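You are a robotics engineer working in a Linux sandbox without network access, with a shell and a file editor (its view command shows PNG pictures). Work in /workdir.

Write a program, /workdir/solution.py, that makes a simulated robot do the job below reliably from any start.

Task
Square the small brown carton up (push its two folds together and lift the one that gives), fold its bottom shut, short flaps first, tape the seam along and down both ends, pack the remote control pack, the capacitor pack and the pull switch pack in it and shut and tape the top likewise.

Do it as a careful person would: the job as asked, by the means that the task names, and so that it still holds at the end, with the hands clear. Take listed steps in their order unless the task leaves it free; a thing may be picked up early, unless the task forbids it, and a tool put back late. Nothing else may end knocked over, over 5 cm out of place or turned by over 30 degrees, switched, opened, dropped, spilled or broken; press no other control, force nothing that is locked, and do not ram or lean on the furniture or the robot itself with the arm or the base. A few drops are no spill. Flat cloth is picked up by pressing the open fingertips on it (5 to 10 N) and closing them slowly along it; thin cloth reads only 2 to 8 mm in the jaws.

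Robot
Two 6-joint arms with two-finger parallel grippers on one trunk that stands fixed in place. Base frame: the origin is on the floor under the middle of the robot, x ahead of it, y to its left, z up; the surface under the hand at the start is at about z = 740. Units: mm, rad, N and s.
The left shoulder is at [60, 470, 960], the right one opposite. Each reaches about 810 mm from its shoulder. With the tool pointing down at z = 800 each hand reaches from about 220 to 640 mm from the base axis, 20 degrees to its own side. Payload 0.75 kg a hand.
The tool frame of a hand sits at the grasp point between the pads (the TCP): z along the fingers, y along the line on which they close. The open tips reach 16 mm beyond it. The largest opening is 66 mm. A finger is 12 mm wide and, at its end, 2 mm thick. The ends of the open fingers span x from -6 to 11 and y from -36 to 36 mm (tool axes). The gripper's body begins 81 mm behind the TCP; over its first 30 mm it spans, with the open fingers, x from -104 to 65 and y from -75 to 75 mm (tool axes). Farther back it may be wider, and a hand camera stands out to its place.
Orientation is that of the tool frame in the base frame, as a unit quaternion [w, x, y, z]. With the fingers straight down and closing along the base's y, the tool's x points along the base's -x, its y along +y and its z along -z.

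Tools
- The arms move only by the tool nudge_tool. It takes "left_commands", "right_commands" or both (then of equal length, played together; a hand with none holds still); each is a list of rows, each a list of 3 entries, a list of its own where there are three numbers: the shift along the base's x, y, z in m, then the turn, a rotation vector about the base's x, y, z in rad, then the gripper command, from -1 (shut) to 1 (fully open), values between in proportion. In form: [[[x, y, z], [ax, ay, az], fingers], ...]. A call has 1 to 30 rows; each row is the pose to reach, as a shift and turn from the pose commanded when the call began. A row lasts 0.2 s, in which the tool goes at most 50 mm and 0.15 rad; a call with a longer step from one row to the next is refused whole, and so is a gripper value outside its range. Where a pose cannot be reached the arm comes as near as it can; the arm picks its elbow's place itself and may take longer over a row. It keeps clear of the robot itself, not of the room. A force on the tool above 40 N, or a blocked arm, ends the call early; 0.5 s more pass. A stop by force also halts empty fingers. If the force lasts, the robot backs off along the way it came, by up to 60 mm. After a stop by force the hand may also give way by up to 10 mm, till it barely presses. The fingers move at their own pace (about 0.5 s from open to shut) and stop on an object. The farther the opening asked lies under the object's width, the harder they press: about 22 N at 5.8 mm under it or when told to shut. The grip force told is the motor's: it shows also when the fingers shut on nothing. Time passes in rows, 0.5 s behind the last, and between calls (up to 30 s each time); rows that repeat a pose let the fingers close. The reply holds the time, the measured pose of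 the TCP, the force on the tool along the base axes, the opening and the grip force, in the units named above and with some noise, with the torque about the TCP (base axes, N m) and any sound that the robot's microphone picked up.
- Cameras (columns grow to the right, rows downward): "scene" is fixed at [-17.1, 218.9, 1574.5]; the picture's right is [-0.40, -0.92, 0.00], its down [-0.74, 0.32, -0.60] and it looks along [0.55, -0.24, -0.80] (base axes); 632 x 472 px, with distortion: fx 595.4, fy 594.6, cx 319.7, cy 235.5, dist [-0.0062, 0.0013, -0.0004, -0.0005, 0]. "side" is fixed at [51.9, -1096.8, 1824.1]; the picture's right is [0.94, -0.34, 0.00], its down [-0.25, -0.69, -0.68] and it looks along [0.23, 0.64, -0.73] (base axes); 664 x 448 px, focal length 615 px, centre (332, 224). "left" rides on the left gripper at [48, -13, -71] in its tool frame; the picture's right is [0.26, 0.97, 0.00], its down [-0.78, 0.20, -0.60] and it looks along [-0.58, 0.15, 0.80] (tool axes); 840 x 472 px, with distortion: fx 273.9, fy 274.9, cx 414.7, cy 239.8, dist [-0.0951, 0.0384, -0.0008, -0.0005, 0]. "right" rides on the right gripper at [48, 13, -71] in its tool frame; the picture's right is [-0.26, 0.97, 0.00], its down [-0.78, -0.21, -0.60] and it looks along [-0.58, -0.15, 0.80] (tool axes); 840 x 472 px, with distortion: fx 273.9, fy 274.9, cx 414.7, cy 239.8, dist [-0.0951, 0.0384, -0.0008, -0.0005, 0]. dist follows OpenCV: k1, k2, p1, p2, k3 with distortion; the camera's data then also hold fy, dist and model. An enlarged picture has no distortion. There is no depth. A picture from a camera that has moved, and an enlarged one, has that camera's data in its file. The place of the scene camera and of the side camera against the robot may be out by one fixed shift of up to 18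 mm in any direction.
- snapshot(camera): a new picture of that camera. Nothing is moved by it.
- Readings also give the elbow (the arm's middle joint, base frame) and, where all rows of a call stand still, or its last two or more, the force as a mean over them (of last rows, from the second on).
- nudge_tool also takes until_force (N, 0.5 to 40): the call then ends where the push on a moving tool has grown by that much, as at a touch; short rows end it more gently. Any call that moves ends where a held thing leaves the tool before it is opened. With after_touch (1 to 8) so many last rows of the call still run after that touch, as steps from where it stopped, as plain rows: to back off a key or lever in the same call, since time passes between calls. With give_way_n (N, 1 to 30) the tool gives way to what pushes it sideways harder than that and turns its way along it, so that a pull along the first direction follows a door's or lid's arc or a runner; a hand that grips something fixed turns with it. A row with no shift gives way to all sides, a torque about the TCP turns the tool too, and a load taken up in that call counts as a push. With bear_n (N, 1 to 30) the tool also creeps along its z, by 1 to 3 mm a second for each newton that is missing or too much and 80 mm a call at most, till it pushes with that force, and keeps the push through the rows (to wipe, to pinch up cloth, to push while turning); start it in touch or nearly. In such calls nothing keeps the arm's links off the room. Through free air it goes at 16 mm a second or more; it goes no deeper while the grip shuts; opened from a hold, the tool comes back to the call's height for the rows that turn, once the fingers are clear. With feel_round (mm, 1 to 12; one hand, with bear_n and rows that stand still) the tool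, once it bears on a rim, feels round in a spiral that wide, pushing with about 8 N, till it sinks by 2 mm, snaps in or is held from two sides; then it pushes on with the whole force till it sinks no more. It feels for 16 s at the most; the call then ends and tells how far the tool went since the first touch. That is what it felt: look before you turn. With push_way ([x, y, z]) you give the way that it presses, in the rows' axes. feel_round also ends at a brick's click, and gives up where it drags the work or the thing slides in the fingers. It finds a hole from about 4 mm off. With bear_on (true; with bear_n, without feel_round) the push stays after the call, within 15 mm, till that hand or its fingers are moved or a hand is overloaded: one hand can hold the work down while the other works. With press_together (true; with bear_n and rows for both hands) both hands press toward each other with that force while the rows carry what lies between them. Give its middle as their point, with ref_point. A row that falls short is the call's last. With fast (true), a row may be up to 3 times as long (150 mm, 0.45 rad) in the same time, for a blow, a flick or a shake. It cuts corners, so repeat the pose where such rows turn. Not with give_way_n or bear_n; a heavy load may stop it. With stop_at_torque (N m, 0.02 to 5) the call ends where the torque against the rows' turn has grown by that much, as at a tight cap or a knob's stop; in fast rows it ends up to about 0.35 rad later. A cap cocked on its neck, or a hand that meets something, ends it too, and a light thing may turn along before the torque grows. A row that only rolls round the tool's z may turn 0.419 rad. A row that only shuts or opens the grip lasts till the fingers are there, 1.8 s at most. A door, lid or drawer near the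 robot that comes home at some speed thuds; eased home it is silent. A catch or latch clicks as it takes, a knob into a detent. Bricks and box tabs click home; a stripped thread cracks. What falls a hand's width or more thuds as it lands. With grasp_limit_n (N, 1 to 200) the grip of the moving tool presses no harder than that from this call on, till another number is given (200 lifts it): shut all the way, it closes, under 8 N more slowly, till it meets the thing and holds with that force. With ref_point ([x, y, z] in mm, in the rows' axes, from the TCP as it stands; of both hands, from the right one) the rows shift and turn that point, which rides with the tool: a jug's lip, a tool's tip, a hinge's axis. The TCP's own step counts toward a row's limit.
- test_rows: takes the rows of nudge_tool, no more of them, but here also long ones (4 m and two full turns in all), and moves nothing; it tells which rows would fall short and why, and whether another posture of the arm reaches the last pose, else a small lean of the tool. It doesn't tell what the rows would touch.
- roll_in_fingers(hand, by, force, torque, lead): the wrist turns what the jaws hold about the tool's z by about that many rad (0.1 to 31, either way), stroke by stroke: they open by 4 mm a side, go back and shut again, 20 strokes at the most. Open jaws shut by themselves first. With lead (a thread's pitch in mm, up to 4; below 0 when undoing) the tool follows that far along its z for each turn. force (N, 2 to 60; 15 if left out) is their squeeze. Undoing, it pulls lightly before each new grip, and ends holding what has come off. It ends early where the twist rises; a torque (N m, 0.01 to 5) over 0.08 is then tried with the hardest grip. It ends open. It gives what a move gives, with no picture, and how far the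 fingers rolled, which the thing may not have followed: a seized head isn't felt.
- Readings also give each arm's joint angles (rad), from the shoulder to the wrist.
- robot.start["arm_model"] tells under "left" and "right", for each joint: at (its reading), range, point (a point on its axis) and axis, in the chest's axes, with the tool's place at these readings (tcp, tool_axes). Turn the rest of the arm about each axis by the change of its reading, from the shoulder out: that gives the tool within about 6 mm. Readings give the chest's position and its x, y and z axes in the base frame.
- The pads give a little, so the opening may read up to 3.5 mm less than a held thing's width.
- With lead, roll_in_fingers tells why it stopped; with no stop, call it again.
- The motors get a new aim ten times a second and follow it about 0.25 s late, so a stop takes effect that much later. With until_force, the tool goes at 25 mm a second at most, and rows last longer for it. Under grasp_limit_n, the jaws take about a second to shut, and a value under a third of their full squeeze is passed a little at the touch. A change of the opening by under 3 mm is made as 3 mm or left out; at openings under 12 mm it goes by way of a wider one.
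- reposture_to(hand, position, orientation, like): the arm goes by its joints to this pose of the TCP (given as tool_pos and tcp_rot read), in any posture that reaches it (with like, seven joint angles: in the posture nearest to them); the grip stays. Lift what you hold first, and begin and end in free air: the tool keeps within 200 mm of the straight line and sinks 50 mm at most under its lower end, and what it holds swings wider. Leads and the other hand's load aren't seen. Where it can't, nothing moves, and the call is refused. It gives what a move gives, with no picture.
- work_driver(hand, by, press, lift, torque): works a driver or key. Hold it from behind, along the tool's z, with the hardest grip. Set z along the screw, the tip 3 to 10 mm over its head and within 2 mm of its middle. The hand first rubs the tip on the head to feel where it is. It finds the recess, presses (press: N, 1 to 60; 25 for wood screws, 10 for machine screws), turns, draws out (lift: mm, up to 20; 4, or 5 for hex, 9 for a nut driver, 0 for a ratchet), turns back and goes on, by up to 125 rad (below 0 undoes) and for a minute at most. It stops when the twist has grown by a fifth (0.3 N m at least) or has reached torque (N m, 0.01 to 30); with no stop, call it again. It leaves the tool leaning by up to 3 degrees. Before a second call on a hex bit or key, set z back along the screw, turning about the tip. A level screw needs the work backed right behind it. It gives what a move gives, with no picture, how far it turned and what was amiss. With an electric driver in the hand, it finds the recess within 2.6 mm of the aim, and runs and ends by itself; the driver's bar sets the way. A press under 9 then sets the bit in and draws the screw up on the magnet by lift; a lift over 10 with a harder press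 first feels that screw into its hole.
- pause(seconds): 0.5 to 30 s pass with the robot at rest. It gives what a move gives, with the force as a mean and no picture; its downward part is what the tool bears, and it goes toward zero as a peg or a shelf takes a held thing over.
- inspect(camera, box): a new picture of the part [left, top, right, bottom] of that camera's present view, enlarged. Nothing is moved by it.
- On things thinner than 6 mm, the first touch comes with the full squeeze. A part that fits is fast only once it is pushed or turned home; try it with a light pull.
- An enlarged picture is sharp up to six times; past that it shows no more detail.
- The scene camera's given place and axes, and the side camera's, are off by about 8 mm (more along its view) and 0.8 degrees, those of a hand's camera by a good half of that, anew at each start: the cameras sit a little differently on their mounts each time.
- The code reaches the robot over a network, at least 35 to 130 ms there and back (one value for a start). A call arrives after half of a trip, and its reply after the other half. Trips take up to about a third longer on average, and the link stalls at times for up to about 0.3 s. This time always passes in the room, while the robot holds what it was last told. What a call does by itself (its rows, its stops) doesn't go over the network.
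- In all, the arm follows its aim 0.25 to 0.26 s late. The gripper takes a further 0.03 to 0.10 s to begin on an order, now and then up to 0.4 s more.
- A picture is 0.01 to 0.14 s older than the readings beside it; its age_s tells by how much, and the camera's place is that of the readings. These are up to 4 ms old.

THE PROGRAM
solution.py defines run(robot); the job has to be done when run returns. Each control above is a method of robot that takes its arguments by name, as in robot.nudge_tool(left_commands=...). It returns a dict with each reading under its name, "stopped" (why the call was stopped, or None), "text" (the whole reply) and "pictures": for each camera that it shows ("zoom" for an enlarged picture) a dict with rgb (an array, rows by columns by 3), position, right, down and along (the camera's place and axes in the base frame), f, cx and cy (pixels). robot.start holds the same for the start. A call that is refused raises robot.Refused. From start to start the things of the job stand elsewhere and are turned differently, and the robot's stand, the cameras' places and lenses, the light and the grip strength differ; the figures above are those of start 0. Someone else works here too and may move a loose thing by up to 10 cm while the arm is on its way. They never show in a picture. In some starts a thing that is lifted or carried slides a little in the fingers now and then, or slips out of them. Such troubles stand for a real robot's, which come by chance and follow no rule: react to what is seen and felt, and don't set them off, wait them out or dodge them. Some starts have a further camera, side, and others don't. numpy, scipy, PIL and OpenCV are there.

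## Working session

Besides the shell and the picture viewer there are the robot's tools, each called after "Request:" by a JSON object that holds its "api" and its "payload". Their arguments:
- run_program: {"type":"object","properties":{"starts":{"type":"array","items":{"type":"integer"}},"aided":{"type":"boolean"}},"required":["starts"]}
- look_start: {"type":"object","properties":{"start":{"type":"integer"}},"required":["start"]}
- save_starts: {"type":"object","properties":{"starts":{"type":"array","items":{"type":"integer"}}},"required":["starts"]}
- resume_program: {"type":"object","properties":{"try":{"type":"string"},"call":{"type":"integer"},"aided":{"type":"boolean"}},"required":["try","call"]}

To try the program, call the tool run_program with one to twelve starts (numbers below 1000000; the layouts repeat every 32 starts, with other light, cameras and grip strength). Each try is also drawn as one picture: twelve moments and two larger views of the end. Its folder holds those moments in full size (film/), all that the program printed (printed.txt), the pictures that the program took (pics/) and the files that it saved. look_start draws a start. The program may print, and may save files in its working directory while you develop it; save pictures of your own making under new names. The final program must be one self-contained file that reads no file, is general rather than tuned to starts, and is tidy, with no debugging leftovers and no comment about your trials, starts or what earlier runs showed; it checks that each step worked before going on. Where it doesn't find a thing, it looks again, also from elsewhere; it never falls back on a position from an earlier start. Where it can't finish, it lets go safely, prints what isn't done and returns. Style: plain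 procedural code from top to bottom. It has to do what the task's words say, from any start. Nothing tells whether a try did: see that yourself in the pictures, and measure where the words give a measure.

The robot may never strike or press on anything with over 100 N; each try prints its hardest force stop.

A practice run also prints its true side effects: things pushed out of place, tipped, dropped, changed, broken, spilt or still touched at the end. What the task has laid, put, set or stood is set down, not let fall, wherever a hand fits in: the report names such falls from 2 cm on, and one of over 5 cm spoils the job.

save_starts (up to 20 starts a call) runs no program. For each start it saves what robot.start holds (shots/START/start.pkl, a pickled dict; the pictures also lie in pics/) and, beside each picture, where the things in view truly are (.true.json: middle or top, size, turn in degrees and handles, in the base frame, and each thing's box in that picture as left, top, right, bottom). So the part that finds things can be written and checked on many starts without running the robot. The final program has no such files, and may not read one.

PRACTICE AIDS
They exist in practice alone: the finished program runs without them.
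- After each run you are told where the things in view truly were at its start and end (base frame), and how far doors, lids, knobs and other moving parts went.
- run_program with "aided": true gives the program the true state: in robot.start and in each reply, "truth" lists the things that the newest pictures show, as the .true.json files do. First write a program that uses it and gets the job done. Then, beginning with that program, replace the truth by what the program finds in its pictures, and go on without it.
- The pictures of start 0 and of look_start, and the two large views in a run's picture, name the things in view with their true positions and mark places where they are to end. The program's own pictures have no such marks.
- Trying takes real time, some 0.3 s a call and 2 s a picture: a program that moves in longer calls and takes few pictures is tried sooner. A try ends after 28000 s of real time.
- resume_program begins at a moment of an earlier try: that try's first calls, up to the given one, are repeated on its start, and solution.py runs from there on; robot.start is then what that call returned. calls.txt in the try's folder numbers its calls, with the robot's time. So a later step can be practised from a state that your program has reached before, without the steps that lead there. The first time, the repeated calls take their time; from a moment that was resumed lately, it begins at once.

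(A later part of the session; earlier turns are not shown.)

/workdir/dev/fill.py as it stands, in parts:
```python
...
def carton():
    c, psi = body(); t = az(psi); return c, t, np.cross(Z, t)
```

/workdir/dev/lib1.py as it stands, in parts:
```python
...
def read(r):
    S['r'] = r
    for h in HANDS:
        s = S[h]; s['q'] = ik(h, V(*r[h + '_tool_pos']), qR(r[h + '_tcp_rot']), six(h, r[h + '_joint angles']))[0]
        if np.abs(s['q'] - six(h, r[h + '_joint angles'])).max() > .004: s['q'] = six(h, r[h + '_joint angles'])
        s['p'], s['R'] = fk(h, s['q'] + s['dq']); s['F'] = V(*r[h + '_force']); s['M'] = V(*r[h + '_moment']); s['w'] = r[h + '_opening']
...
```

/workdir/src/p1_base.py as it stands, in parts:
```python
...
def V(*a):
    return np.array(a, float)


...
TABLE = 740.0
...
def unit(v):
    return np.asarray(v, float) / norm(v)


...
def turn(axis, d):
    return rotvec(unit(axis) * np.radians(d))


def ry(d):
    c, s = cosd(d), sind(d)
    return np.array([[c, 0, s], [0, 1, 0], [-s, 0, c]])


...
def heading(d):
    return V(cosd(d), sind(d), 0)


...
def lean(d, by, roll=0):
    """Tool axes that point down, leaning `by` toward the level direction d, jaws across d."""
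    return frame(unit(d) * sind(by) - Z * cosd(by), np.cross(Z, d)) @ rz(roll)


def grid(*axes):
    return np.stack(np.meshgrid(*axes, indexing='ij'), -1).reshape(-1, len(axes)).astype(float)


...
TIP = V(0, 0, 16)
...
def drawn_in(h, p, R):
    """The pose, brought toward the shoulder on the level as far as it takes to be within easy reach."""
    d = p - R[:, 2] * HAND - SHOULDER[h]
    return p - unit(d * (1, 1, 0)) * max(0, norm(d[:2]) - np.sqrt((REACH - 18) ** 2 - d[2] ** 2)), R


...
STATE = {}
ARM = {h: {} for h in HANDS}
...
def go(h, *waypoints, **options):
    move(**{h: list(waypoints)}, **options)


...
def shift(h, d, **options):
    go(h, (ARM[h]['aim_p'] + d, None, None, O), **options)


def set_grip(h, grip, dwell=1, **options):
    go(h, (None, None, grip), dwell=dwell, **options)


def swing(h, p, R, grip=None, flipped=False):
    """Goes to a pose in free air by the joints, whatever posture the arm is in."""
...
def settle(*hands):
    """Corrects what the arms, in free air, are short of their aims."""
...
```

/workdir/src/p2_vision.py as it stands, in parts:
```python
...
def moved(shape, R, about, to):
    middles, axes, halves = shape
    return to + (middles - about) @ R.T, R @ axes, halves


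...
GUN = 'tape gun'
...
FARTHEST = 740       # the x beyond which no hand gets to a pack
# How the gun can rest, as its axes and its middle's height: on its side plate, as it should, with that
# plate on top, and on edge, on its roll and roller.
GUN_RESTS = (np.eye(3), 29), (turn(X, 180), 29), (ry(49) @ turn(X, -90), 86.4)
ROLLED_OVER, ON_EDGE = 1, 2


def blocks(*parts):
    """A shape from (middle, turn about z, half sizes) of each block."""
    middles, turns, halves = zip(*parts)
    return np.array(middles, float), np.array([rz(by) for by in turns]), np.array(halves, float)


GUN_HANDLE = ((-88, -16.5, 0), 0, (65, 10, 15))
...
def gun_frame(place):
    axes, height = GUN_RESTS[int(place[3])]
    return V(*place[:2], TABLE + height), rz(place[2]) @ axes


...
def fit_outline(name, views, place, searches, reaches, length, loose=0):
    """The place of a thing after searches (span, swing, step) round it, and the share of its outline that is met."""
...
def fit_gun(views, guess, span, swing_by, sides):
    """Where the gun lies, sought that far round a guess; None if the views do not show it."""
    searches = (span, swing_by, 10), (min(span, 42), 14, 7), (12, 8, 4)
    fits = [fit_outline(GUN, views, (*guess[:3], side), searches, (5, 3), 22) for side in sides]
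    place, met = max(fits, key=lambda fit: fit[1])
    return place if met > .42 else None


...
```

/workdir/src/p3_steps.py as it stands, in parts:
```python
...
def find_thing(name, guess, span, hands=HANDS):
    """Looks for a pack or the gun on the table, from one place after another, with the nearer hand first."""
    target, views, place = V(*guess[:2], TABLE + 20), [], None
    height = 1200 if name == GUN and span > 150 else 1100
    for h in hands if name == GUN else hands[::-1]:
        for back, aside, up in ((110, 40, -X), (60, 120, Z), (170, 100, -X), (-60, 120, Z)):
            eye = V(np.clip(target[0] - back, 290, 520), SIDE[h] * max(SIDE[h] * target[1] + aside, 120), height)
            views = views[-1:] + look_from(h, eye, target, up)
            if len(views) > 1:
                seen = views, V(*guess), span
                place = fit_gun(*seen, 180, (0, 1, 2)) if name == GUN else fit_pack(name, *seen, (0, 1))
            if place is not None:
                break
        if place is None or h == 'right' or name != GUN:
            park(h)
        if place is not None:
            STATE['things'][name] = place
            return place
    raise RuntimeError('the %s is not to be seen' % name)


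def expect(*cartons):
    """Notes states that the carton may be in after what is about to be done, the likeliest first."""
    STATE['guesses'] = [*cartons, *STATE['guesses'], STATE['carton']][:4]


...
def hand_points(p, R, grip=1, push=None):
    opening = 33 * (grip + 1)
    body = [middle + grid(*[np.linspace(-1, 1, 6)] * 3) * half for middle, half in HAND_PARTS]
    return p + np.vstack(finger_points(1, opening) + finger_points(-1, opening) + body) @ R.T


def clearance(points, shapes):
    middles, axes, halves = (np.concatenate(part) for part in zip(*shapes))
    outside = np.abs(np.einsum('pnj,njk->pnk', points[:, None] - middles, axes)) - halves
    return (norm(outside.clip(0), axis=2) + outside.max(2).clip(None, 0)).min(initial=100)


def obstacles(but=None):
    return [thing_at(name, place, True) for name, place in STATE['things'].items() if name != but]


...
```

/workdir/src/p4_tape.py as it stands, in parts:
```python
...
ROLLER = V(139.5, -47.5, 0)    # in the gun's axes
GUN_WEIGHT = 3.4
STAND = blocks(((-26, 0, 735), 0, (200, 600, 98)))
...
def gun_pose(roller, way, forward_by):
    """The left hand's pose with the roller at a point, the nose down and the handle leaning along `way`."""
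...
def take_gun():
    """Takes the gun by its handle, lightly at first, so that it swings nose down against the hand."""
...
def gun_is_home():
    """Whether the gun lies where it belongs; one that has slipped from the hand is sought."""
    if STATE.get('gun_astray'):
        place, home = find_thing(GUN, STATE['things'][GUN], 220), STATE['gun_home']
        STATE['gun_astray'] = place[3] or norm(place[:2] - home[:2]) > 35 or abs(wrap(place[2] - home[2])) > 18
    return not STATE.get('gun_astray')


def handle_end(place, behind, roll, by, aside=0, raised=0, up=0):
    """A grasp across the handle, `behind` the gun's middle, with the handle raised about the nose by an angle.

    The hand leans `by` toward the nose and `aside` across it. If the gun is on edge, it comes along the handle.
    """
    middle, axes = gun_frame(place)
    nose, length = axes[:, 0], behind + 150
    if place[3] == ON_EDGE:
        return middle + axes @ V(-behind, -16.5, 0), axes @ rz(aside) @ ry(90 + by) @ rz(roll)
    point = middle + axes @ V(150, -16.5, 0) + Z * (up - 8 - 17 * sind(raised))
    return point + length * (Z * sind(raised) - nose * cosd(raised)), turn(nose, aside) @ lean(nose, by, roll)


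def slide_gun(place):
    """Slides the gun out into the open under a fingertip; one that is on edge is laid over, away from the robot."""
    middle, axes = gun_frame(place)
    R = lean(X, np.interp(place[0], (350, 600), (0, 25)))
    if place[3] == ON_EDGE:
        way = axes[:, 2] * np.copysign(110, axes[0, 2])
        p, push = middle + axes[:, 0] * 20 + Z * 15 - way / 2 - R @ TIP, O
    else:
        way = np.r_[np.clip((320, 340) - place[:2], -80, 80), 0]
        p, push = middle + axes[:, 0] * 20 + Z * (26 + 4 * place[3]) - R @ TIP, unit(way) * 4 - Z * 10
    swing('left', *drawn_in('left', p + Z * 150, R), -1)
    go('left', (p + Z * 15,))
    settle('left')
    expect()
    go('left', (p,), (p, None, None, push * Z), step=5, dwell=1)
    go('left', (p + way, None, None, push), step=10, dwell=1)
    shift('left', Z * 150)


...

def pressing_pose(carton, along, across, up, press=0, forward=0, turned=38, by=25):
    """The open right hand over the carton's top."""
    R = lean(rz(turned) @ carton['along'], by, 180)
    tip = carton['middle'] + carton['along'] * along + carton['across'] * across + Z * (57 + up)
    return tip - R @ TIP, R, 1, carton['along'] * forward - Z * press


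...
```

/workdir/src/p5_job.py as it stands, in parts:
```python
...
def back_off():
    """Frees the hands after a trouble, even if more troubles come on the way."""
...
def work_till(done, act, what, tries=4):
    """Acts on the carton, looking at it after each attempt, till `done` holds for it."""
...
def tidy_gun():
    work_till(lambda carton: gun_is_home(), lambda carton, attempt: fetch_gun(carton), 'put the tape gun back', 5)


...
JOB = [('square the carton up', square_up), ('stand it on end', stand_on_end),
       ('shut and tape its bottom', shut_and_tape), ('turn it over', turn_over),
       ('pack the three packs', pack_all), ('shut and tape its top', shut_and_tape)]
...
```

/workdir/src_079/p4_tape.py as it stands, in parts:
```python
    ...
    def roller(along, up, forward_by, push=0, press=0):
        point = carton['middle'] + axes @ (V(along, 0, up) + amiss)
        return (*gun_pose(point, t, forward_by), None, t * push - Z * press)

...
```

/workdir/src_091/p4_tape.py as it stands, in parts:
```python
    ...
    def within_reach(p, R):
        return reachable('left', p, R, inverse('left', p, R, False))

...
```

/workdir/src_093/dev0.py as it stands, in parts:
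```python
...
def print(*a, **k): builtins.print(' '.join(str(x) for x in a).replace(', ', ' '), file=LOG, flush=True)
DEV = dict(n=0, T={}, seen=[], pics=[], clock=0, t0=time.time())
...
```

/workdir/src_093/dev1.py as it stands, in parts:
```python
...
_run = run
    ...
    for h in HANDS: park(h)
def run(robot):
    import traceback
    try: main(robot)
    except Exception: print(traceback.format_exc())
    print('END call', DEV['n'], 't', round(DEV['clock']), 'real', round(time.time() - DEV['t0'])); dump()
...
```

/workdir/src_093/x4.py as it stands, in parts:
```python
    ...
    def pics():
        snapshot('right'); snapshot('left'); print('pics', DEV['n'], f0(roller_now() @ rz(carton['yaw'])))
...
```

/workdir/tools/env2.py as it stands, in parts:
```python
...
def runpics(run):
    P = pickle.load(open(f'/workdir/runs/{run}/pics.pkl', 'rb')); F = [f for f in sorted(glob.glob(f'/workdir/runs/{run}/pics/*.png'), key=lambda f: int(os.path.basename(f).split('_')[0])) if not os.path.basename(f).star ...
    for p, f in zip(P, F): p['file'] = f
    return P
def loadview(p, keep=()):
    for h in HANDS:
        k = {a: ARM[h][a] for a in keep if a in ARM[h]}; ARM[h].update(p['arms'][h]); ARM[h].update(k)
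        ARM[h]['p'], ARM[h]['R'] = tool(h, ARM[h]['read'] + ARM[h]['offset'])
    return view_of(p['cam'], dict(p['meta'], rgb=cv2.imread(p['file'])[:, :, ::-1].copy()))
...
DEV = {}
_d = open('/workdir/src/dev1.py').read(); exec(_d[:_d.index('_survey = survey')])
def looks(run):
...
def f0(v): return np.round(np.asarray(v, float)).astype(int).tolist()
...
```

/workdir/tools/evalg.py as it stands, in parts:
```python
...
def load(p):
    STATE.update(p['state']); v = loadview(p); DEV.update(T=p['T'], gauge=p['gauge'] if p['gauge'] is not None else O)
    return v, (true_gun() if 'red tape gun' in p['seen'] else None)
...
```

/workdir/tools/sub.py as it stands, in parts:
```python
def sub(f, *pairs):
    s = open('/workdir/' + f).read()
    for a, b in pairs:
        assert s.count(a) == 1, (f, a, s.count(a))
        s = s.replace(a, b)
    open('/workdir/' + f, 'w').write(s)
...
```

View /workdir/view/a.png

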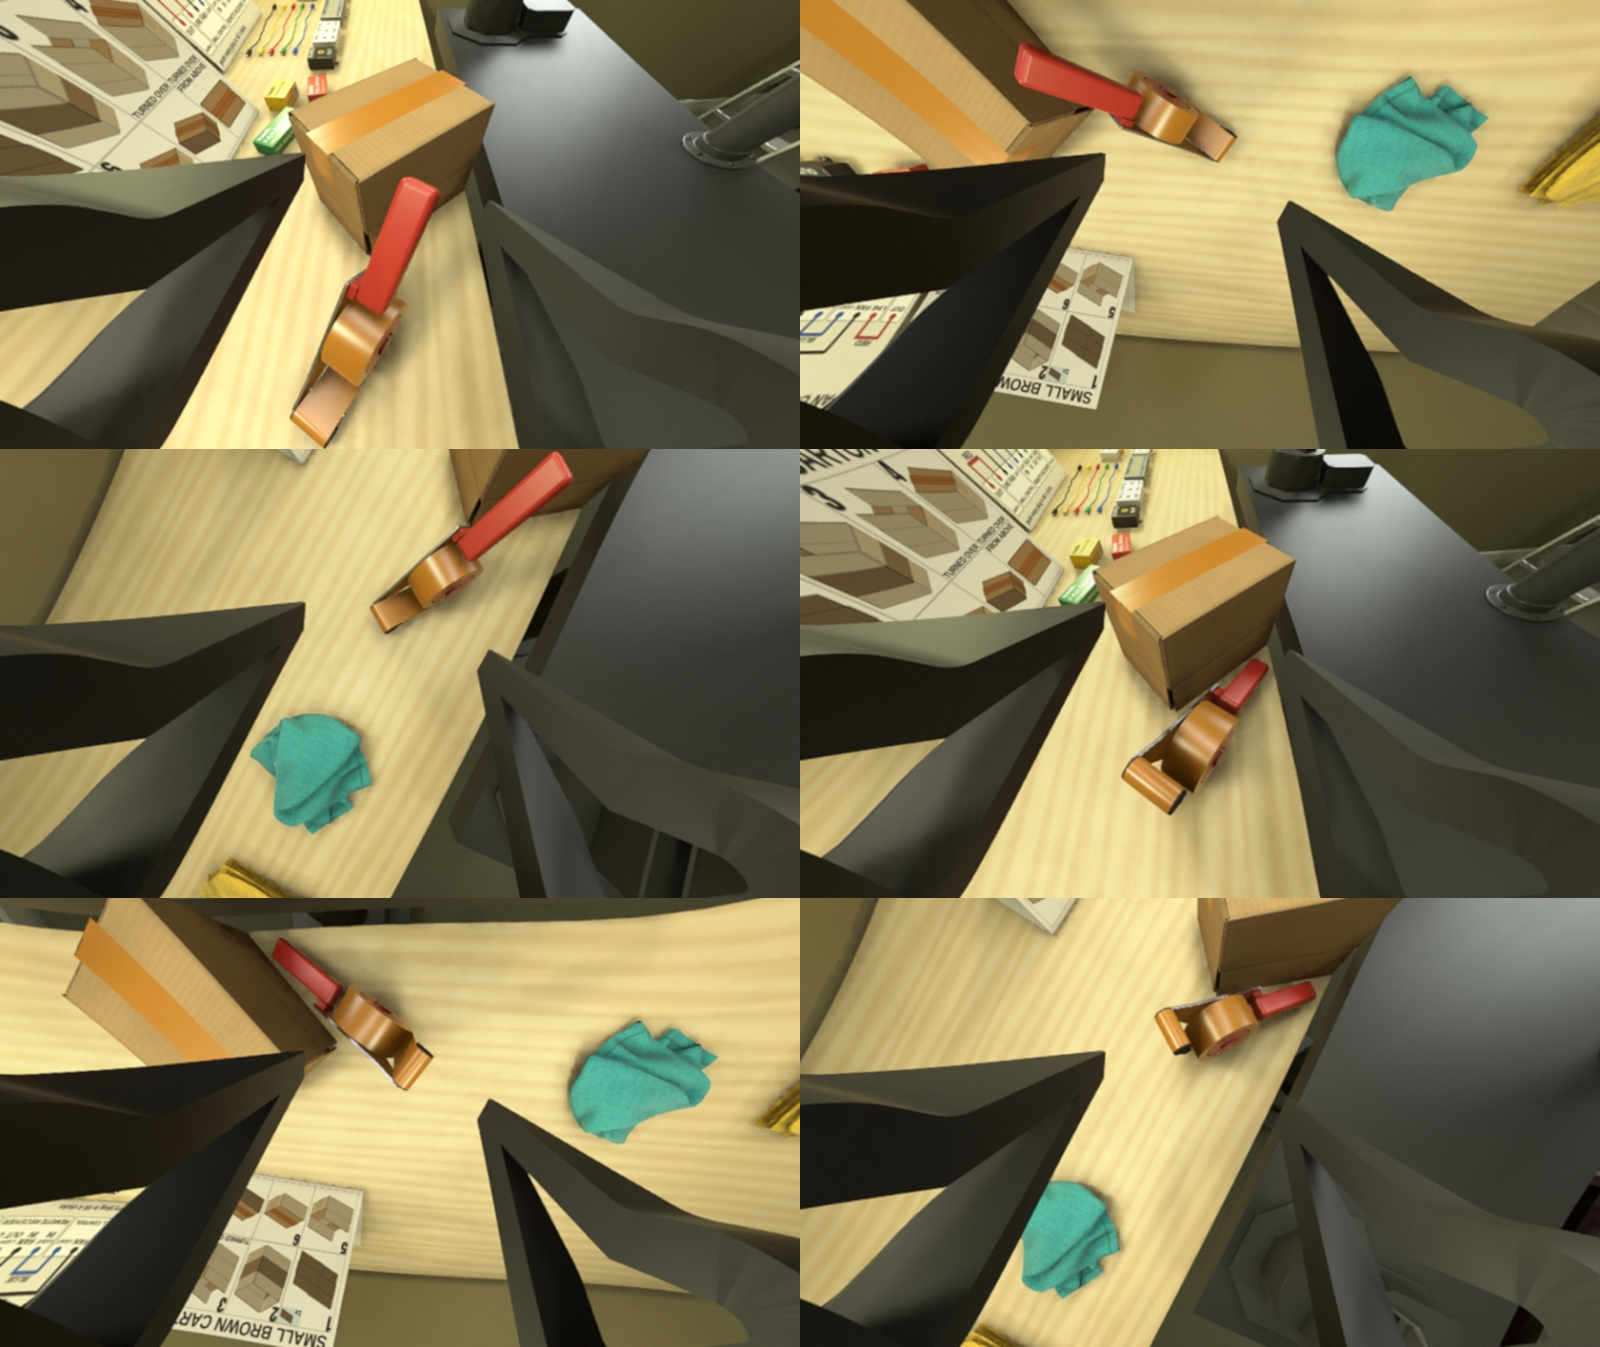

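```bash
cd /workdir; for R in runs/0[7-9]*; do [ -f $R/log.txt ] || continue; grep -n "held thing left" $R/log.txt | grep STOP | while read l; do n=$(echo $l | sed -E 's/.*STOP ([0-9]+).*/\1/'); echo "$R $n $(awk -v n=$n '$1==n' $R/trace.txt | cut -d' ' -f3-6)"; done; done > /tmp/slips.txt; python3 - <<'E'
import pickle, numpy as np
for l in open('/tmp/slips.txt'):
    w = l.split(); R, n = w[0], int(w[1])
    try: P = pickle.load(open('/workdir/' + R + '/pics.pkl', 'rb'))
    except Exception as e: print(l.strip(), 'nopics'); continue
    q = [p for p in P if p['n'] > n and 'red tape gun' in p['seen']]
    if not q: print(l.strip(), 'unseen'); continue
    g = q[0]['T']['red tape gun']
    print(l.strip(), '->', np.round(g['centre']), round(g['yaw']), 't', round(g['tilt']), 'hz', round(g['handles'][0][2]))
E
ls runs | grep -cE "^0(7[7-9]|8|9)"
```

```text
runs/077_start19 359 run_tape+21 l[278 215 1167] -> [226. 149. 769.] 101 t 132 hz 699
runs/077_start25 334 pack+27 r[573 -235 825] -> [419. 353. 769.] 9 t 0 hz 769
runs/077_start25 335 pack+27 l[327 264 1045] -> [419. 353. 769.] 9 t 0 hz 769
runs/077_start6 366 put_gun_back+8 l[413 306 1091] -> [285. 238. 767.] 62 t 176 hz 761
runs/079_start2 420 run_tape+25 l[288 222 1160] -> [223. 202. 767.] 84 t 176 hz 761
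runs/087_start41 329 pack+27 r[484 -198 824] -> [402. 351. 769.] 18 t 0 hz 769
runs/087_start44 286 pack+28 r[541 -97 959] -> [414. 375. 769.] 11 t 0 hz 769
runs/091_start74 303 take_gun+23 l[372 387 867] -> [399. 383. 769.] 22 t 0 hz 769
runs/091_start74 462 put_gun_back+13 l[409 291 1149] -> [475. 146. 769.] 95 t 0 hz 769
runs/091_start74 528 fetch_gun+41 l[533 439 1042] -> [565. 467. 767.] 11 t 174 hz 761
runs/091_start74 705 pack+30 r[566 -156 825] -> [408. 418. 769.] 20 t 0 hz 769
runs/092_start34 553 take_gun+23 l[367 244 793] -> [408. 280. 769.] 26 t 0 hz 769
runs/092_start38 346 put_gun_back+13 l[411 300 1128] unseen
runs/092_start53 531 put_gun_back+13 l[388 253 1129] -> [377. 181. 827.] 79 t 90 hz 908
runs/093_start43 311 pack+30 r[605 -152 824] -> [450. 457. 769.] 10 t 0 hz 769
runs/095_start110 164 take_gun+27 l[376 318 1046] -> [342. 309. 767.] 77 t 176 hz 761
runs/095_start98 211 put_gun_back+14 l[422 294 1107] -> [354. 233. 827.] 56 t 90 hz 908
63
```

```bash
cd /workdir; python3 - <<'E'
exec(open('/workdir/tools/sub.py').read())
sub('src/p2_vision.py',
("""# How the gun can rest, as its axes and its middle's height: on its side plate, as it should, with that
# plate on top, and on edge, on its roll and roller.
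GUN_RESTS = (np.eye(3), 29), (turn(X, 180), 29), (ry(49) @ turn(X, -90), 86.4)
ROLLED_OVER, ON_EDGE = 1, 2
""", """# How the gun can rest, as its axes and its middle's height: on its side plate, as it should, with that
# plate on top, and on edge: on roll and roller, on roll and handle, on roller and handle.
GUN_RESTS = [(np.eye(3), 29), (turn(X, 180), 29), (ry(49) @ turn(X, -90), 86.4), (ry(-20) @ turn(X, -90), 49),
             (ry(-6) @ turn(X, 90), 44)]
ROLLED_OVER, HANDLE_UP = 1, 2
"""))
sub('src/p3_steps.py', ("fit_gun(*seen, 180, (0, 1, 2))", "fit_gun(*seen, 180, range(5))"))
s = open('src/p4_tape.py').read()
a, b = s.index('def slide_gun(place):'), s.index('def pressing_pose(')
s = s[:a] + '''def slide_gun(place, others):
    """Slides the gun out into the open under a fingertip; one that is on edge is laid over to its roomier side."""
    def room_to_fall(side):
        points = middle + V((-150, -16, 0), (-90, -16, 0), (35, 9, 0), (139, -47, 0)) @ axes.T
        points = np.vstack([points + (side - Z * u) * (points[:, 2:] - TABLE + 25 - 50 * u) for u in (0, .9)])
        return min(clearance(points, others), points[2, 0] - STATE['edge'] - 20, 30) - 5 * side @ axes[:, 2]

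    def merit(R):
        poses = [(point - R @ TIP, R) for point in (tip, tip + way, tip + Z * 60)]
        if not all(within_reach('left', *pose) for pose in poses):
            return -np.inf
        return min(20, *[clearance(hand_points(*pose, -1), [*others, handle]) for pose in poses]) - 30 * R[2, 2]
    middle, axes = gun_frame(place)
    handle = moved(blocks(GUN_HANDLE), axes, O, middle)
    if place[3] > ROLLED_OVER:
        way = max((axes[:, 2], -axes[:, 2]), key=room_to_fall) * 70
        tip = middle + axes @ V(35, 9, 0) + Z * 53 + way / 7
    else:
        way = np.r_[np.clip((320, 340) - place[:2], -80, 80), 0]
        tip = middle + axes[:, 0] * 20 + Z * (26 + 4 * place[3])
    R = max((lean(heading(to), by) for to, by in grid(range(0, 360, 30), (0, 15, 30))), key=merit)
    p = tip - R @ TIP
    swing('left', *drawn_in('left', p + Z * 170, R), -1)
    go('left', (p + Z * 15,))
    settle('left')
    expect()
    go('left', (p,), (p, None, None, -Z * 10), step=5, dwell=1)
    go('left', (p + way, None, None, unit(way) * 4 - Z * 10), step=10, dwell=1)
    go('left', (*drawn_in('left', p + way + Z * 170, R), None, O))


def fetch_gun(carton, attempt):
    """Raises a gun that is amiss by its handle's end, lightly gripped so that it hangs, and lays it down at home.

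    It goes down with its nose trailing, for the roller would run off sideways under a push.
    """
    def raising(grasp, by, up=0):
        if place[3] == HANDLE_UP:
            (p, R), about, lifted = handle_end(place, *grasp), middle + axes @ ROLLER, turn(axes[:, 2], by / 2)
            return drawn_in('left', about + lifted @ (p - about) + Z * up, lifted @ R)
        return drawn_in('left', *handle_end(place, *grasp[:2], by / 3, 0, by, up))

    def trailing(grasp, by, up=4):
        beyond, up = home + np.r_[heading(home[2]) * 1.3 * by, 0], up + 9 * (place[3] > 0)
        roll = grasp[1] + 180 * (place[3] == ROLLED_OVER)
        return drawn_in('left', *handle_end(beyond, grasp[0] + by / 2, roll, .65 * by, 0, by, up))

    def merit(grasp):
        p, R = handle_end(place, *grasp)
        way = [(p, R), (p - R[:, 2] * 60, R), raising(grasp, 75, 60)]
        way += [stage(grasp, by) for stage in (raising, trailing) for by in range(0, 76, 15)]
        if place[3] > HANDLE_UP or not all(within_reach('left', *pose) for pose in way):
            return -np.inf
        room = min(clearance(hand_points(p - R[:, 2] * back, R, .3), others) for back in (0, 40, 80))
        return min(room, 14) - (abs(grasp[0] - 100) + abs(grasp[2]) + 2 * abs(grasp[3])) / 12
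    place, home = STATE['things'][GUN], STATE['gun_home']
    middle, axes = gun_frame(place)
    others = obstacles(GUN) + [carton['shape'], STAND]
    grasp = max(grid((85, 100, 115), (0, 180), (-30, -15, 0, 15), (-28, -14, 0, 14, 28)), key=merit)
    if merit(grasp) < 2 or attempt % 4 == 3:
        slide_gun(place, others)
        return
    p, R = handle_end(place, *grasp)
    swing('left', *drawn_in('left', V(*p[:2], max(p[2] + 70, 930)) - R[:, 2] * 70, R), .3)
    go('left', (p - R[:, 2] * 60,))
    settle('left')
    go('left', (p,), step=12)
    settle('left')
    set_grip('left', -1, 2, grasp_limit_n=13)
    expect()
    if not 12 < ARM['left']['opening'] < 34:
        raise RuntimeError('the fingers missed the tape gun')
    ARM['left'].update(load=GUN_WEIGHT / 2, load_at=O)
    go('left', (p + Z * 25,), *[raising(grasp, by) for by in range(15, 76, 15)], step=15, by_joints=True)
    ARM['left'].update(load=GUN_WEIGHT)
    go('left', raising(grasp, 75, 60), step=15, grasp_limit_n=200)
    go('left', trailing(grasp, 70, 30), step=20, by_joints=True)
    ARM['left'].update(load=GUN_WEIGHT / 4)
    STATE['things'][GUN] = home.copy()
    go('left', *[trailing(grasp, by) for by in range(70, -1, -10)], step=12, dwell=1, by_joints=True)
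    ARM['left'].update(load=0)
    set_grip('left', .3, 2)
    shift('left', Z * 150)


''' + s[b:]
s = s.replace("If the gun is on edge, it comes along the handle.", "If the handle stands up, it comes along it.").replace("    if place[3] == ON_EDGE:\n        return middle", "    if place[3] == HANDLE_UP:\n        return middle")
open('src/p4_tape.py', 'w').write(s)
sub('src/p5_job.py', ("work_till(lambda carton: gun_is_home(), lambda carton, attempt: fetch_gun(carton), 'put the tape gun back', 5)", "work_till(lambda carton: gun_is_home(), fetch_gun, 'put the tape gun back', 9)"))
E
grep -n ON_EDGE src/*.py; cat > /tmp/t1.py <<'E'
exec(open('/workdir/tools/env2.py').read())
import time
for run, pairs in (('095_start98', [(230, 232), (252, 254), (248, 252)]),):
    P = {p['n']: p for p in runpics(run)}
    for pr in pairs:
        STATE.update(P[pr[-1]]['state']); views = [loadview(P[n]) for n in pr]; g = P[pr[-1]]['T']['red tape gun']
        print(run, pr, 'true', f0(g['centre']), round(g['yaw']))
        for side in range(5):
            t = time.time(); place, met = fit_outline(GUN, views, (*STATE['things'][GUN][:3], side), ((220, 180, 10), (42, 14, 7), (12, 8, 4)), (5, 3), 22)
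            print('   ', f0(place), round(met, 2), round(time.time() - t, 1))
E
python3 /tmp/t1.py
```

```text
095_start98 (230, 232) true [354, 233, 827] 56
    [407, 260, 45, 0] 0.2 1.1
    [386, 203, -97, 1] 0.2 0.8
    [352, 226, 56, 2] 0.61 0.7
    [335, 167, 89, 3] 0.11 0.9
    [341, 176, 88, 4] 0.12 0.8
095_start98 (252, 254) true [303, 168, 789] 54
    [324, 166, 39, 0] 0.26 0.8
    [306, 93, 219, 1] 0.25 0.5
    [331, 209, -125, 2] 0.49 0.4
    [301, 166, 54, 3] 0.79 0.7
    [301, 167, 55, 4] 0.57 0.6
095_start98 (248, 252) true [303, 168, 789] 54
    [330, 169, 37, 0] 0.33 0.7
    [306, 99, 222, 1] 0.25 0.5
    [354, 232, -43, 2] 0.32 0.4
    [300, 166, 54, 3] 0.76 0.7
    [302, 166, 54, 4] 0.62 0.7
```

```bash
cd /workdir; python3 - <<'E'
exec(open('/workdir/tools/sub.py').read())
sub('src/p4_tape.py',
("""        points = middle + V((-150, -16, 0), (-90, -16, 0), (35, 9, 0), (139, -47, 0)) @ axes.T
        points = np.vstack([points + (side - Z * u) * (points[:, 2:] - TABLE + 25 - 50 * u) for u in (0, .9)])
        return min(clearance(points, others), points[2, 0] - STATE['edge'] - 20, 30) - 5 * side @ axes[:, 2]
""", """        points = np.vstack([top, middle + V((-150, -16, 0), (-90, -16, 0), ROLLER) @ axes.T])
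        fallen = points + (side - Z) * (points[:, 2:] - TABLE) + (side + Z) * 29
        return min(clearance(fallen, others), fallen[0, 0] - STATE['edge'], 20) - 5 * side @ axes[:, 2]
"""),
("""    handle = moved(blocks(GUN_HANDLE), axes, O, middle)
""", """    handle, top = moved(blocks(GUN_HANDLE), axes, O, middle), middle + axes @ V(35, 9, 0) + Z * 53
"""),
("        tip = middle + axes @ V(35, 9, 0) + Z * 53 + way / 7\n", "        tip = top + way / 7\n"))
sub('src/dev1.py', ("""def run(robot):
    import traceback""", """_find_thing = find_thing
def find_thing(name, *a, **k):
    try: r = _find_thing(name, *a, **k)
    except RuntimeError: r = None
    t = DEV['T'].get('red tape gun' if name == GUN else name)
    if t and (r is None or name != GUN or STATE.get('gun_astray') or r[3]): print('    found', name[:4], None if r is None else f0(r), 'true', f0(t['centre']), round(t['yaw']), 't%d' % t.get('tilt', 0))
    if r is None: raise RuntimeError('the %s is not to be seen' % name)
    return r
def run(robot):
    import traceback"""))
E
cat > src/x5.py <<'E'
def drops(count, seed):
    rng = np.random.default_rng(seed)
    for i in range(count):
        try:
            take_gun()
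            ways = [(V(400, 330, 900), 90), (V(370, 280, 1010), 90), (V(320, 235, 950), 65), (V(400, 330, 930), 90)]
            a, b = rng.choice(4, 2, replace=False); u = rng.uniform(.2, .8)
            P = [gun_pose(ways[a][0] + (ways[b][0] - ways[a][0]) * x, heading(ways[a][1] + (ways[b][1] - ways[a][1]) * x), 0) for x in (0, u, 1)]
            go('left', drawn_in('left', *P[0]), by_joints=True)
            print('DROP', i, f0(P[1][0]))
            go('left', drawn_in('left', *P[1]), (*drawn_in('left', *P[2]), .2), by_joints=True, step=20)
            set_grip('left', -1, 2)
        except STATE['troubles'] as e: print('  drop:', str(e)[:60])
        expect(); back_off()
        tidy_gun()
        t = DEV['T']['red tape gun']; print('  HOME off', f0(V(*t['centre'][:2], t['yaw']) - STATE['gun_home'][:3]), 'call', DEV['n'])
def main(robot):
    JOB[3:] = [('drops', lambda: drops(7, int(abs(STATE['gun_home'][0]) * 100)))]
    _run(robot)
E
tools/b.sh src/dev1.py src/x5.py
```

```text
ok
```

Request:
{"api": "run_program", "payload": {"starts": [2,13,21,10], "aided": true}}

```text
start 2: the program ran to its end; ended at 713 s after 401 calls; force stops 0; side effects: none; picture: runs/096_start2/film.png
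truly, at the start (base frame, mm): remote control pack middle [560.0, -170.0, 755.0], turned -112.0 degrees; small brown carton inside top [349.0, 31.0, 818.0], turned -92.0 degrees; capacitor pack middle [584.0, -300.0, 759.0], turned -99.0 degrees; pull switch pack middle [496.0, -300.0, 757.0], turned -83.0 degrees; small brown carton left bottom flap middle [310.0, 68.0, 748.0], turned to 0.0 degrees (shut 90.0, open 0.0); small brown carton left wall middle [395.0, 64.0, 748.0], turned to 2.0 degrees (shut 90.0, open 0.0); small brown carton front bottom flap middle [304.0, 33.0, 742.0], turned to 0.0 degrees (shut 90.0, open 0.0); small brown carton left top flap middle [480.0, 61.0, 748.0], turned to 0.0 degrees (shut 90.0, open 0.0); small brown carton front top flap middle [482.0, 26.0, 742.0], turned to 0.0 degrees (shut 90.0, open 0.0); small brown carton back bottom flap middle [298.0, -117.0, 751.0], turned to 0.0 degrees (shut 90.0, open 0.0); small brown carton back wall middle [387.0, -120.0, 751.0], turned to 178.0 degrees (shut 90.0, open 0.0); small brown carton right wall middle [385.0, -156.0, 744.0], turned to 2.0 degrees (shut 90.0, open 0.0); small brown carton right bottom flap middle [300.0, -152.0, 744.0], turned to -0.0 degrees (shut 90.0, open 0.0); small brown carton right top flap middle [470.0, -159.0, 744.0], turned to -0.0 degrees (shut 90.0, open 0.0); small brown carton back top flap middle [475.0, -124.0, 751.0], turned to 0.0 degrees (shut 90.0, open 0.0); red tape gun middle [404.0, 278.0, 769.0], turned 25.0 degrees
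truly, at the end (base frame, mm): small brown carton middle [268.0, 26.0, 866.0], turned -139.0 degrees; remote control pack middle [560.0, -170.0, 755.0], turned -112.0 degrees; small brown carton inside top [318.0, -32.0, 911.0], turned -139.0 degrees; capacitor pack middle [584.0, -300.0, 759.0], turned -99.0 degrees; pull switch pack middle [498.0, -312.0, 757.0], turned -82.0 degrees; red tape gun middle [351.0, 189.0, 827.0], turned 115.0 degrees; small brown carton right bottom flap middle [263.0, -80.0, 913.0], turned to 90.4 degrees (shut 90.0, open 0.0); small brown carton back bottom flap middle [344.0, -61.0, 917.0], turned to 90.3 degrees (shut 90.0, open 0.0); small brown carton back wall middle [369.0, -90.0, 866.0], turned to 90.1 degrees (shut 90.0, open 0.0); small brown carton right wall middle [234.0, -106.0, 866.0], turned to 89.9 degrees (shut 90.0, open 0.0); small brown carton left bottom flap middle [374.0, 17.0, 913.0], turned to 90.4 degrees (shut 90.0, open 0.0); small brown carton left wall middle [403.0, 42.0, 866.0], turned to 89.9 degrees (shut 90.0, open 0.0); small brown carton front bottom flap middle [293.0, -3.0, 917.0], turned to 90.3 degrees (shut 90.0, open 0.0); small brown carton right top flap middle [234.0, -105.0, 782.0], turned to 0.3 degrees (shut 90.0, open 0.0); small brown carton back top flap middle [369.0, -89.0, 778.0], turned to 0.9 degrees (shut 90.0, open 0.0); small brown carton left top flap middle [403.0, 42.0, 782.0], turned to -0.0 degrees (shut 90.0, open 0.0)
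truly, parts that move: small brown carton left bottom flap turns from 90 (shut) to 0 (open) degrees: 0 at the start, -0.5 to 141.1 on the way, 90.4 at the end; small brown carton left wall turns from 90 (shut) to 0 (open) degrees: 2 at the start, 2 to 135 on the way, 89.9 at the end; small brown carton front bottom flap turns from 90 (shut) to 0 (open) degrees: 0 at the start, 0 to 90.4 on the way, 90.3 at the end; small brown carton left top flap turns from 90 (shut) to 0 (open) degrees: 0 at the start, 0 to 0 on the way, -0 at the end; small brown carton front top flap turns from 90 (shut) to 0 (open) degrees: 0 at the start, -5.4 to 0.3 on the way, -1.2 at the end; small brown carton back bottom flap turns from 90 (shut) to 0 (open) degrees: 0 at the start, 0 to 90.4 on the way, 90.3 at the end; small brown carton back wall turns from 90 (shut) to 0 (open) degrees: 178 at the start, 45 to 178 on the way, 90.1 at the end; small brown carton right wall turns from 90 (shut) to 0 (open) degrees: 2 at the start, 2 to 135 on the way, 89.9 at the end

start 13: the program ran to its end; ended at 1542 s after 831 calls; force stops 0; side effects: child tee was pushed out of place; picture: runs/096_start13/film.png
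truly, at the start (base frame, mm): small brown carton middle [429.0, 34.0, 742.0], turned -107.0 degrees; remote control pack middle [582.0, -145.0, 755.0], turned -66.0 degrees; small brown carton inside top [387.0, 47.0, 818.0], turned -107.0 degrees; capacitor pack middle [600.0, -299.0, 759.0], turned -84.0 degrees; pull switch pack middle [522.0, -299.0, 757.0], turned -90.0 degrees; small brown carton right wall middle [375.0, -143.0, 744.0], turned to 2.0 degrees (shut 90.0, open 0.0); small brown carton right top flap middle [456.0, -168.0, 744.0], turned to -0.0 degrees (shut 90.0, open 0.0); small brown carton left bottom flap middle [359.0, 92.0, 748.0], turned to 0.0 degrees (shut 90.0, open 0.0); small brown carton back wall middle [385.0, -109.0, 751.0], turned to 178.0 degrees (shut 90.0, open 0.0); small brown carton back top flap middle [470.0, -136.0, 751.0], turned to 0.0 degrees (shut 90.0, open 0.0); small brown carton front bottom flap middle [344.0, 60.0, 742.0], turned to 0.0 degrees (shut 90.0, open 0.0); small brown carton right bottom flap middle [294.0, -118.0, 744.0], turned to -0.0 degrees (shut 90.0, open 0.0); small brown carton back bottom flap middle [300.0, -83.0, 751.0], turned to 0.0 degrees (shut 90.0, open 0.0); small brown carton left wall middle [440.0, 67.0, 748.0], turned to 2.0 degrees (shut 90.0, open 0.0); red tape gun middle [418.0, 262.0, 769.0], turned 5.0 degrees; small brown carton left top flap middle [521.0, 42.0, 748.0], turned to 0.0 degrees (shut 90.0, open 0.0)
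truly, at the end (base frame, mm): small brown carton middle [343.0, -48.0, 866.0], turned -163.0 degrees; remote control pack middle [582.0, -145.0, 755.0], turned -66.0 degrees; small brown carton inside top [366.0, -121.0, 911.0], turned -163.0 degrees; capacitor pack middle [600.0, -299.0, 759.0], turned -84.0 degrees; pull switch pack middle [522.0, -299.0, 757.0], turned -90.0 degrees; small brown carton back bottom flap middle [376.0, -158.0, 917.0], turned to 90.3 degrees (shut 90.0, open 0.0); small brown carton right bottom flap middle [295.0, -143.0, 913.0], turned to 90.1 degrees (shut 90.0, open 0.0); small brown carton back wall middle [387.0, -195.0, 866.0], turned to 90.6 degrees (shut 90.0, open 0.0); small brown carton right wall middle [258.0, -155.0, 866.0], turned to 89.4 degrees (shut 90.0, open 0.0); small brown carton front bottom flap middle [354.0, -84.0, 917.0], turned to 90.3 degrees (shut 90.0, open 0.0); small brown carton left bottom flap middle [435.0, -99.0, 913.0], turned to 90.1 degrees (shut 90.0, open 0.0); red tape gun middle [423.0, 259.0, 769.0], turned 4.0 degrees; small brown carton back top flap middle [387.0, -194.0, 778.0], turned to 1.6 degrees (shut 90.0, open 0.0); small brown carton right top flap middle [258.0, -155.0, 782.0], turned to 0.0 degrees (shut 90.0, open 0.0); small brown carton left wall middle [472.0, -88.0, 866.0], turned to 89.4 degrees (shut 90.0, open 0.0); small brown carton left top flap middle [472.0, -88.0, 782.0], turned to -0.0 degrees (shut 90.0, open 0.0)
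truly, parts that move: small brown carton right wall turns from 90 (shut) to 0 (open) degrees: 2 at the start, 2 to 135 on the way, 89.4 at the end; small brown carton right top flap turns from 90 (shut) to 0 (open) degrees: -0 at the start, -0 to -0 on the way, 0 at the end; small brown carton left bottom flap turns from 90 (shut) to 0 (open) degrees: 0 at the start, -0.2 to 141.7 on the way, 90.1 at the end; small brown carton back wall turns from 90 (shut) to 0 (open) degrees: 178 at the start, 45 to 178 on the way, 90.6 at the end; small brown carton back top flap turns from 90 (shut) to 0 (open) degrees: 0 at the start, -1.5 to 5.3 on the way, 1.6 at the end; small brown carton front bottom flap turns from 90 (shut) to 0 (open) degrees: 0 at the start, -1.5 to 90.4 on the way, 90.3 at the end; small brown carton right bottom flap turns from 90 (shut) to 0 (open) degrees: -0 at the start, -4.2 to 141.5 on the way, 90.1 at the end; small brown carton back bottom flap turns from 90 (shut) to 0 (open) degrees: 0 at the start, -1.6 to 90.4 on the way, 90.3 at the end

start 21: the program ran to its end; ended at 1031 s after 551 calls; force stops 4, the hardest at 49 N; side effects: none; picture: runs/096_start21/film.png
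truly, at the start (base frame, mm): small brown carton middle [396.0, 124.0, 742.0], turned -98.0 degrees; remote control pack middle [629.0, -77.0, 755.0], turned -84.0 degrees; small brown carton inside top [352.0, 130.0, 818.0], turned -98.0 degrees; capacitor pack middle [625.0, -253.0, 759.0], turned -76.0 degrees; pull switch pack middle [506.0, -250.0, 757.0], turned -81.0 degrees; small brown carton left wall middle [400.0, 159.0, 748.0], turned to 2.0 degrees (shut 90.0, open 0.0); small brown carton left bottom flap middle [316.0, 171.0, 748.0], turned to 0.0 degrees (shut 90.0, open 0.0); small brown carton front bottom flap middle [308.0, 136.0, 742.0], turned to 0.0 degrees (shut 90.0, open 0.0); small brown carton left top flap middle [485.0, 148.0, 748.0], turned to 0.0 degrees (shut 90.0, open 0.0); small brown carton front top flap middle [484.0, 112.0, 742.0], turned to 0.0 degrees (shut 90.0, open 0.0); small brown carton back wall middle [376.0, -24.0, 751.0], turned to 178.0 degrees (shut 90.0, open 0.0); small brown carton back bottom flap middle [287.0, -12.0, 751.0], turned to 0.0 degrees (shut 90.0, open 0.0); small brown carton back top flap middle [464.0, -36.0, 751.0], turned to 0.0 degrees (shut 90.0, open 0.0); small brown carton right wall middle [371.0, -59.0, 744.0], turned to 2.0 degrees (shut 90.0, open 0.0); red tape gun middle [468.0, 365.0, 769.0], turned 16.0 degrees; small brown carton right bottom flap middle [287.0, -48.0, 744.0], turned to -0.0 degrees (shut 90.0, open 0.0)
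truly, at the end (base frame, mm): small brown carton middle [287.0, 54.0, 866.0], turned -144.0 degrees; remote control pack middle [629.0, -77.0, 755.0], turned -84.0 degrees; small brown carton inside top [332.0, -8.0, 911.0], turned -144.0 degrees; capacitor pack middle [625.0, -253.0, 759.0], turned -76.0 degrees; pull switch pack middle [506.0, -250.0, 757.0], turned -81.0 degrees; red tape gun middle [316.0, 352.0, 767.0], turned 37.0 degrees; small brown carton right bottom flap middle [273.0, -52.0, 913.0], turned to 90.0 degrees (shut 90.0, open 0.0); small brown carton back bottom flap middle [355.0, -40.0, 917.0], turned to 90.3 degrees (shut 90.0, open 0.0); small brown carton back wall middle [378.0, -70.0, 866.0], turned to 90.2 degrees (shut 90.0, open 0.0); small brown carton left bottom flap middle [392.0, 35.0, 913.0], turned to 90.0 degrees (shut 90.0, open 0.0); small brown carton right wall middle [242.0, -75.0, 866.0], turned to 89.8 degrees (shut 90.0, open 0.0); small brown carton front bottom flap middle [309.0, 23.0, 917.0], turned to 90.3 degrees (shut 90.0, open 0.0); small brown carton left wall middle [422.0, 58.0, 866.0], turned to 89.8 degrees (shut 90.0, open 0.0); small brown carton back top flap middle [377.0, -69.0, 778.0], turned to 1.5 degrees (shut 90.0, open 0.0); small brown carton right top flap middle [242.0, -74.0, 782.0], turned to 0.0 degrees (shut 90.0, open 0.0); small brown carton front top flap middle [286.0, 54.0, 778.0], turned to -1.3 degrees (shut 90.0, open 0.0)
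truly, parts that move: small brown carton left wall turns from 90 (shut) to 0 (open) degrees: 2 at the start, 2 to 135 on the way, 89.8 at the end; small brown carton left bottom flap turns from 90 (shut) to 0 (open) degrees: 0 at the start, -0.8 to 141 on the way, 90 at the end; small brown carton front bottom flap turns from 90 (shut) to 0 (open) degrees: 0 at the start, 0 to 90.4 on the way, 90.3 at the end; small brown carton left top flap turns from 90 (shut) to 0 (open) degrees: 0 at the start, 0 to 0 on the way, -0 at the end; small brown carton front top flap turns from 90 (shut) to 0 (open) degrees: 0 at the start, -5.2 to 0.3 on the way, -1.3 at the end; small brown carton back wall turns from 90 (shut) to 0 (open) degrees: 178 at the start, 45 to 178 on the way, 90.2 at the end; small brown carton back bottom flap turns from 90 (shut) to 0 (open) degrees: 0 at the start, 0 to 90.4 on the way, 90.3 at the end; small brown carton back top flap turns from 90 (shut) to 0 (open) degrees: 0 at the start, -0.5 to 5.3 on the way, 1.5 at the end

start 10: the program ran to its end; ended at 1505 s after 852 calls; force stops 0; side effects: none; picture: runs/096_start10/film.png
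truly, at the start (base frame, mm): small brown carton middle [329.0, 128.0, 742.0], turned -81.0 degrees; remote control pack middle [557.0, 46.0, 755.0], turned -95.0 degrees; small brown carton inside top [284.0, 121.0, 818.0], turned -81.0 degrees; capacitor pack middle [559.0, -139.0, 759.0], turned -79.0 degrees; pull switch pack middle [468.0, -195.0, 757.0], turned -74.0 degrees; small brown carton left top flap middle [407.0, 176.0, 748.0], turned to 0.0 degrees (shut 90.0, open 0.0); small brown carton left wall middle [323.0, 162.0, 748.0], turned to 2.0 degrees (shut 90.0, open 0.0); small brown carton front top flap middle [416.0, 142.0, 742.0], turned to 0.0 degrees (shut 90.0, open 0.0); small brown carton back bottom flap middle [265.0, -34.0, 751.0], turned to 0.0 degrees (shut 90.0, open 0.0); small brown carton left bottom flap middle [239.0, 149.0, 748.0], turned to 0.0 degrees (shut 90.0, open 0.0); small brown carton back wall middle [352.0, -20.0, 751.0], turned to 178.0 degrees (shut 90.0, open 0.0); small brown carton front bottom flap middle [241.0, 114.0, 742.0], turned to 0.0 degrees (shut 90.0, open 0.0); small brown carton back top flap middle [440.0, -6.0, 751.0], turned to 0.0 degrees (shut 90.0, open 0.0); red tape gun middle [402.0, 418.0, 769.0], turned 19.0 degrees; carton leaflet middle [767.0, 78.0, 873.0], turned -104.0 degrees
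truly, at the end (base frame, mm): small brown carton middle [398.0, -25.0, 866.0], turned -159.0 degrees; remote control pack middle [557.0, 46.0, 755.0], turned -95.0 degrees; small brown carton inside top [425.0, -97.0, 911.0], turned -159.0 degrees; capacitor pack middle [573.0, -165.0, 759.0], turned -65.0 degrees; pull switch pack middle [473.0, -208.0, 757.0], turned -69.0 degrees; small brown carton right bottom flap middle [355.0, -124.0, 913.0], turned to 90.0 degrees (shut 90.0, open 0.0); small brown carton back bottom flap middle [437.0, -134.0, 917.0], turned to 90.3 degrees (shut 90.0, open 0.0); small brown carton right wall middle [319.0, -137.0, 866.0], turned to 89.3 degrees (shut 90.0, open 0.0); small brown carton back wall middle [450.0, -170.0, 866.0], turned to 90.7 degrees (shut 90.0, open 0.0); small brown carton front bottom flap middle [411.0, -61.0, 917.0], turned to 90.3 degrees (shut 90.0, open 0.0); small brown carton right top flap middle [319.0, -137.0, 782.0], turned to 0.0 degrees (shut 90.0, open 0.0); red tape gun middle [409.0, 421.0, 769.0], turned 20.0 degrees; small brown carton left bottom flap middle [493.0, -71.0, 913.0], turned to 90.0 degrees (shut 90.0, open 0.0); small brown carton back top flap middle [450.0, -169.0, 778.0], turned to 1.8 degrees (shut 90.0, open 0.0); small brown carton left wall middle [529.0, -58.0, 866.0], turned to 89.3 degrees (shut 90.0, open 0.0); small brown carton front top flap middle [398.0, -26.0, 778.0], turned to 1.2 degrees (shut 90.0, open 0.0)
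truly, parts that move: small brown carton left top flap turns from 90 (shut) to 0 (open) degrees: 0 at the start, 0 to 0 on the way, -0 at the end; small brown carton left wall turns from 90 (shut) to 0 (open) degrees: 2 at the start, 2 to 135 on the way, 89.3 at the end; small brown carton front top flap turns from 90 (shut) to 0 (open) degrees: 0 at the start, -2.8 to 1.2 on the way, 1.2 at the end; small brown carton back bottom flap turns from 90 (shut) to 0 (open) degrees: 0 at the start, 0 to 90.3 on the way, 90.3 at the end; small brown carton left bottom flap turns from 90 (shut) to 0 (open) degrees: 0 at the start, -1.3 to 140.6 on the way, 90 at the end; small brown carton back wall turns from 90 (shut) to 0 (open) degrees: 178 at the start, 45 to 178 on the way, 90.7 at the end; small brown carton front bottom flap turns from 90 (shut) to 0 (open) degrees: 0 at the start, 0 to 90.3 on the way, 90.3 at the end; small brown carton back top flap turns from 90 (shut) to 0 (open) degrees: 0 at the start, -0.1 to 3.9 on the way, 1.8 at the end
```

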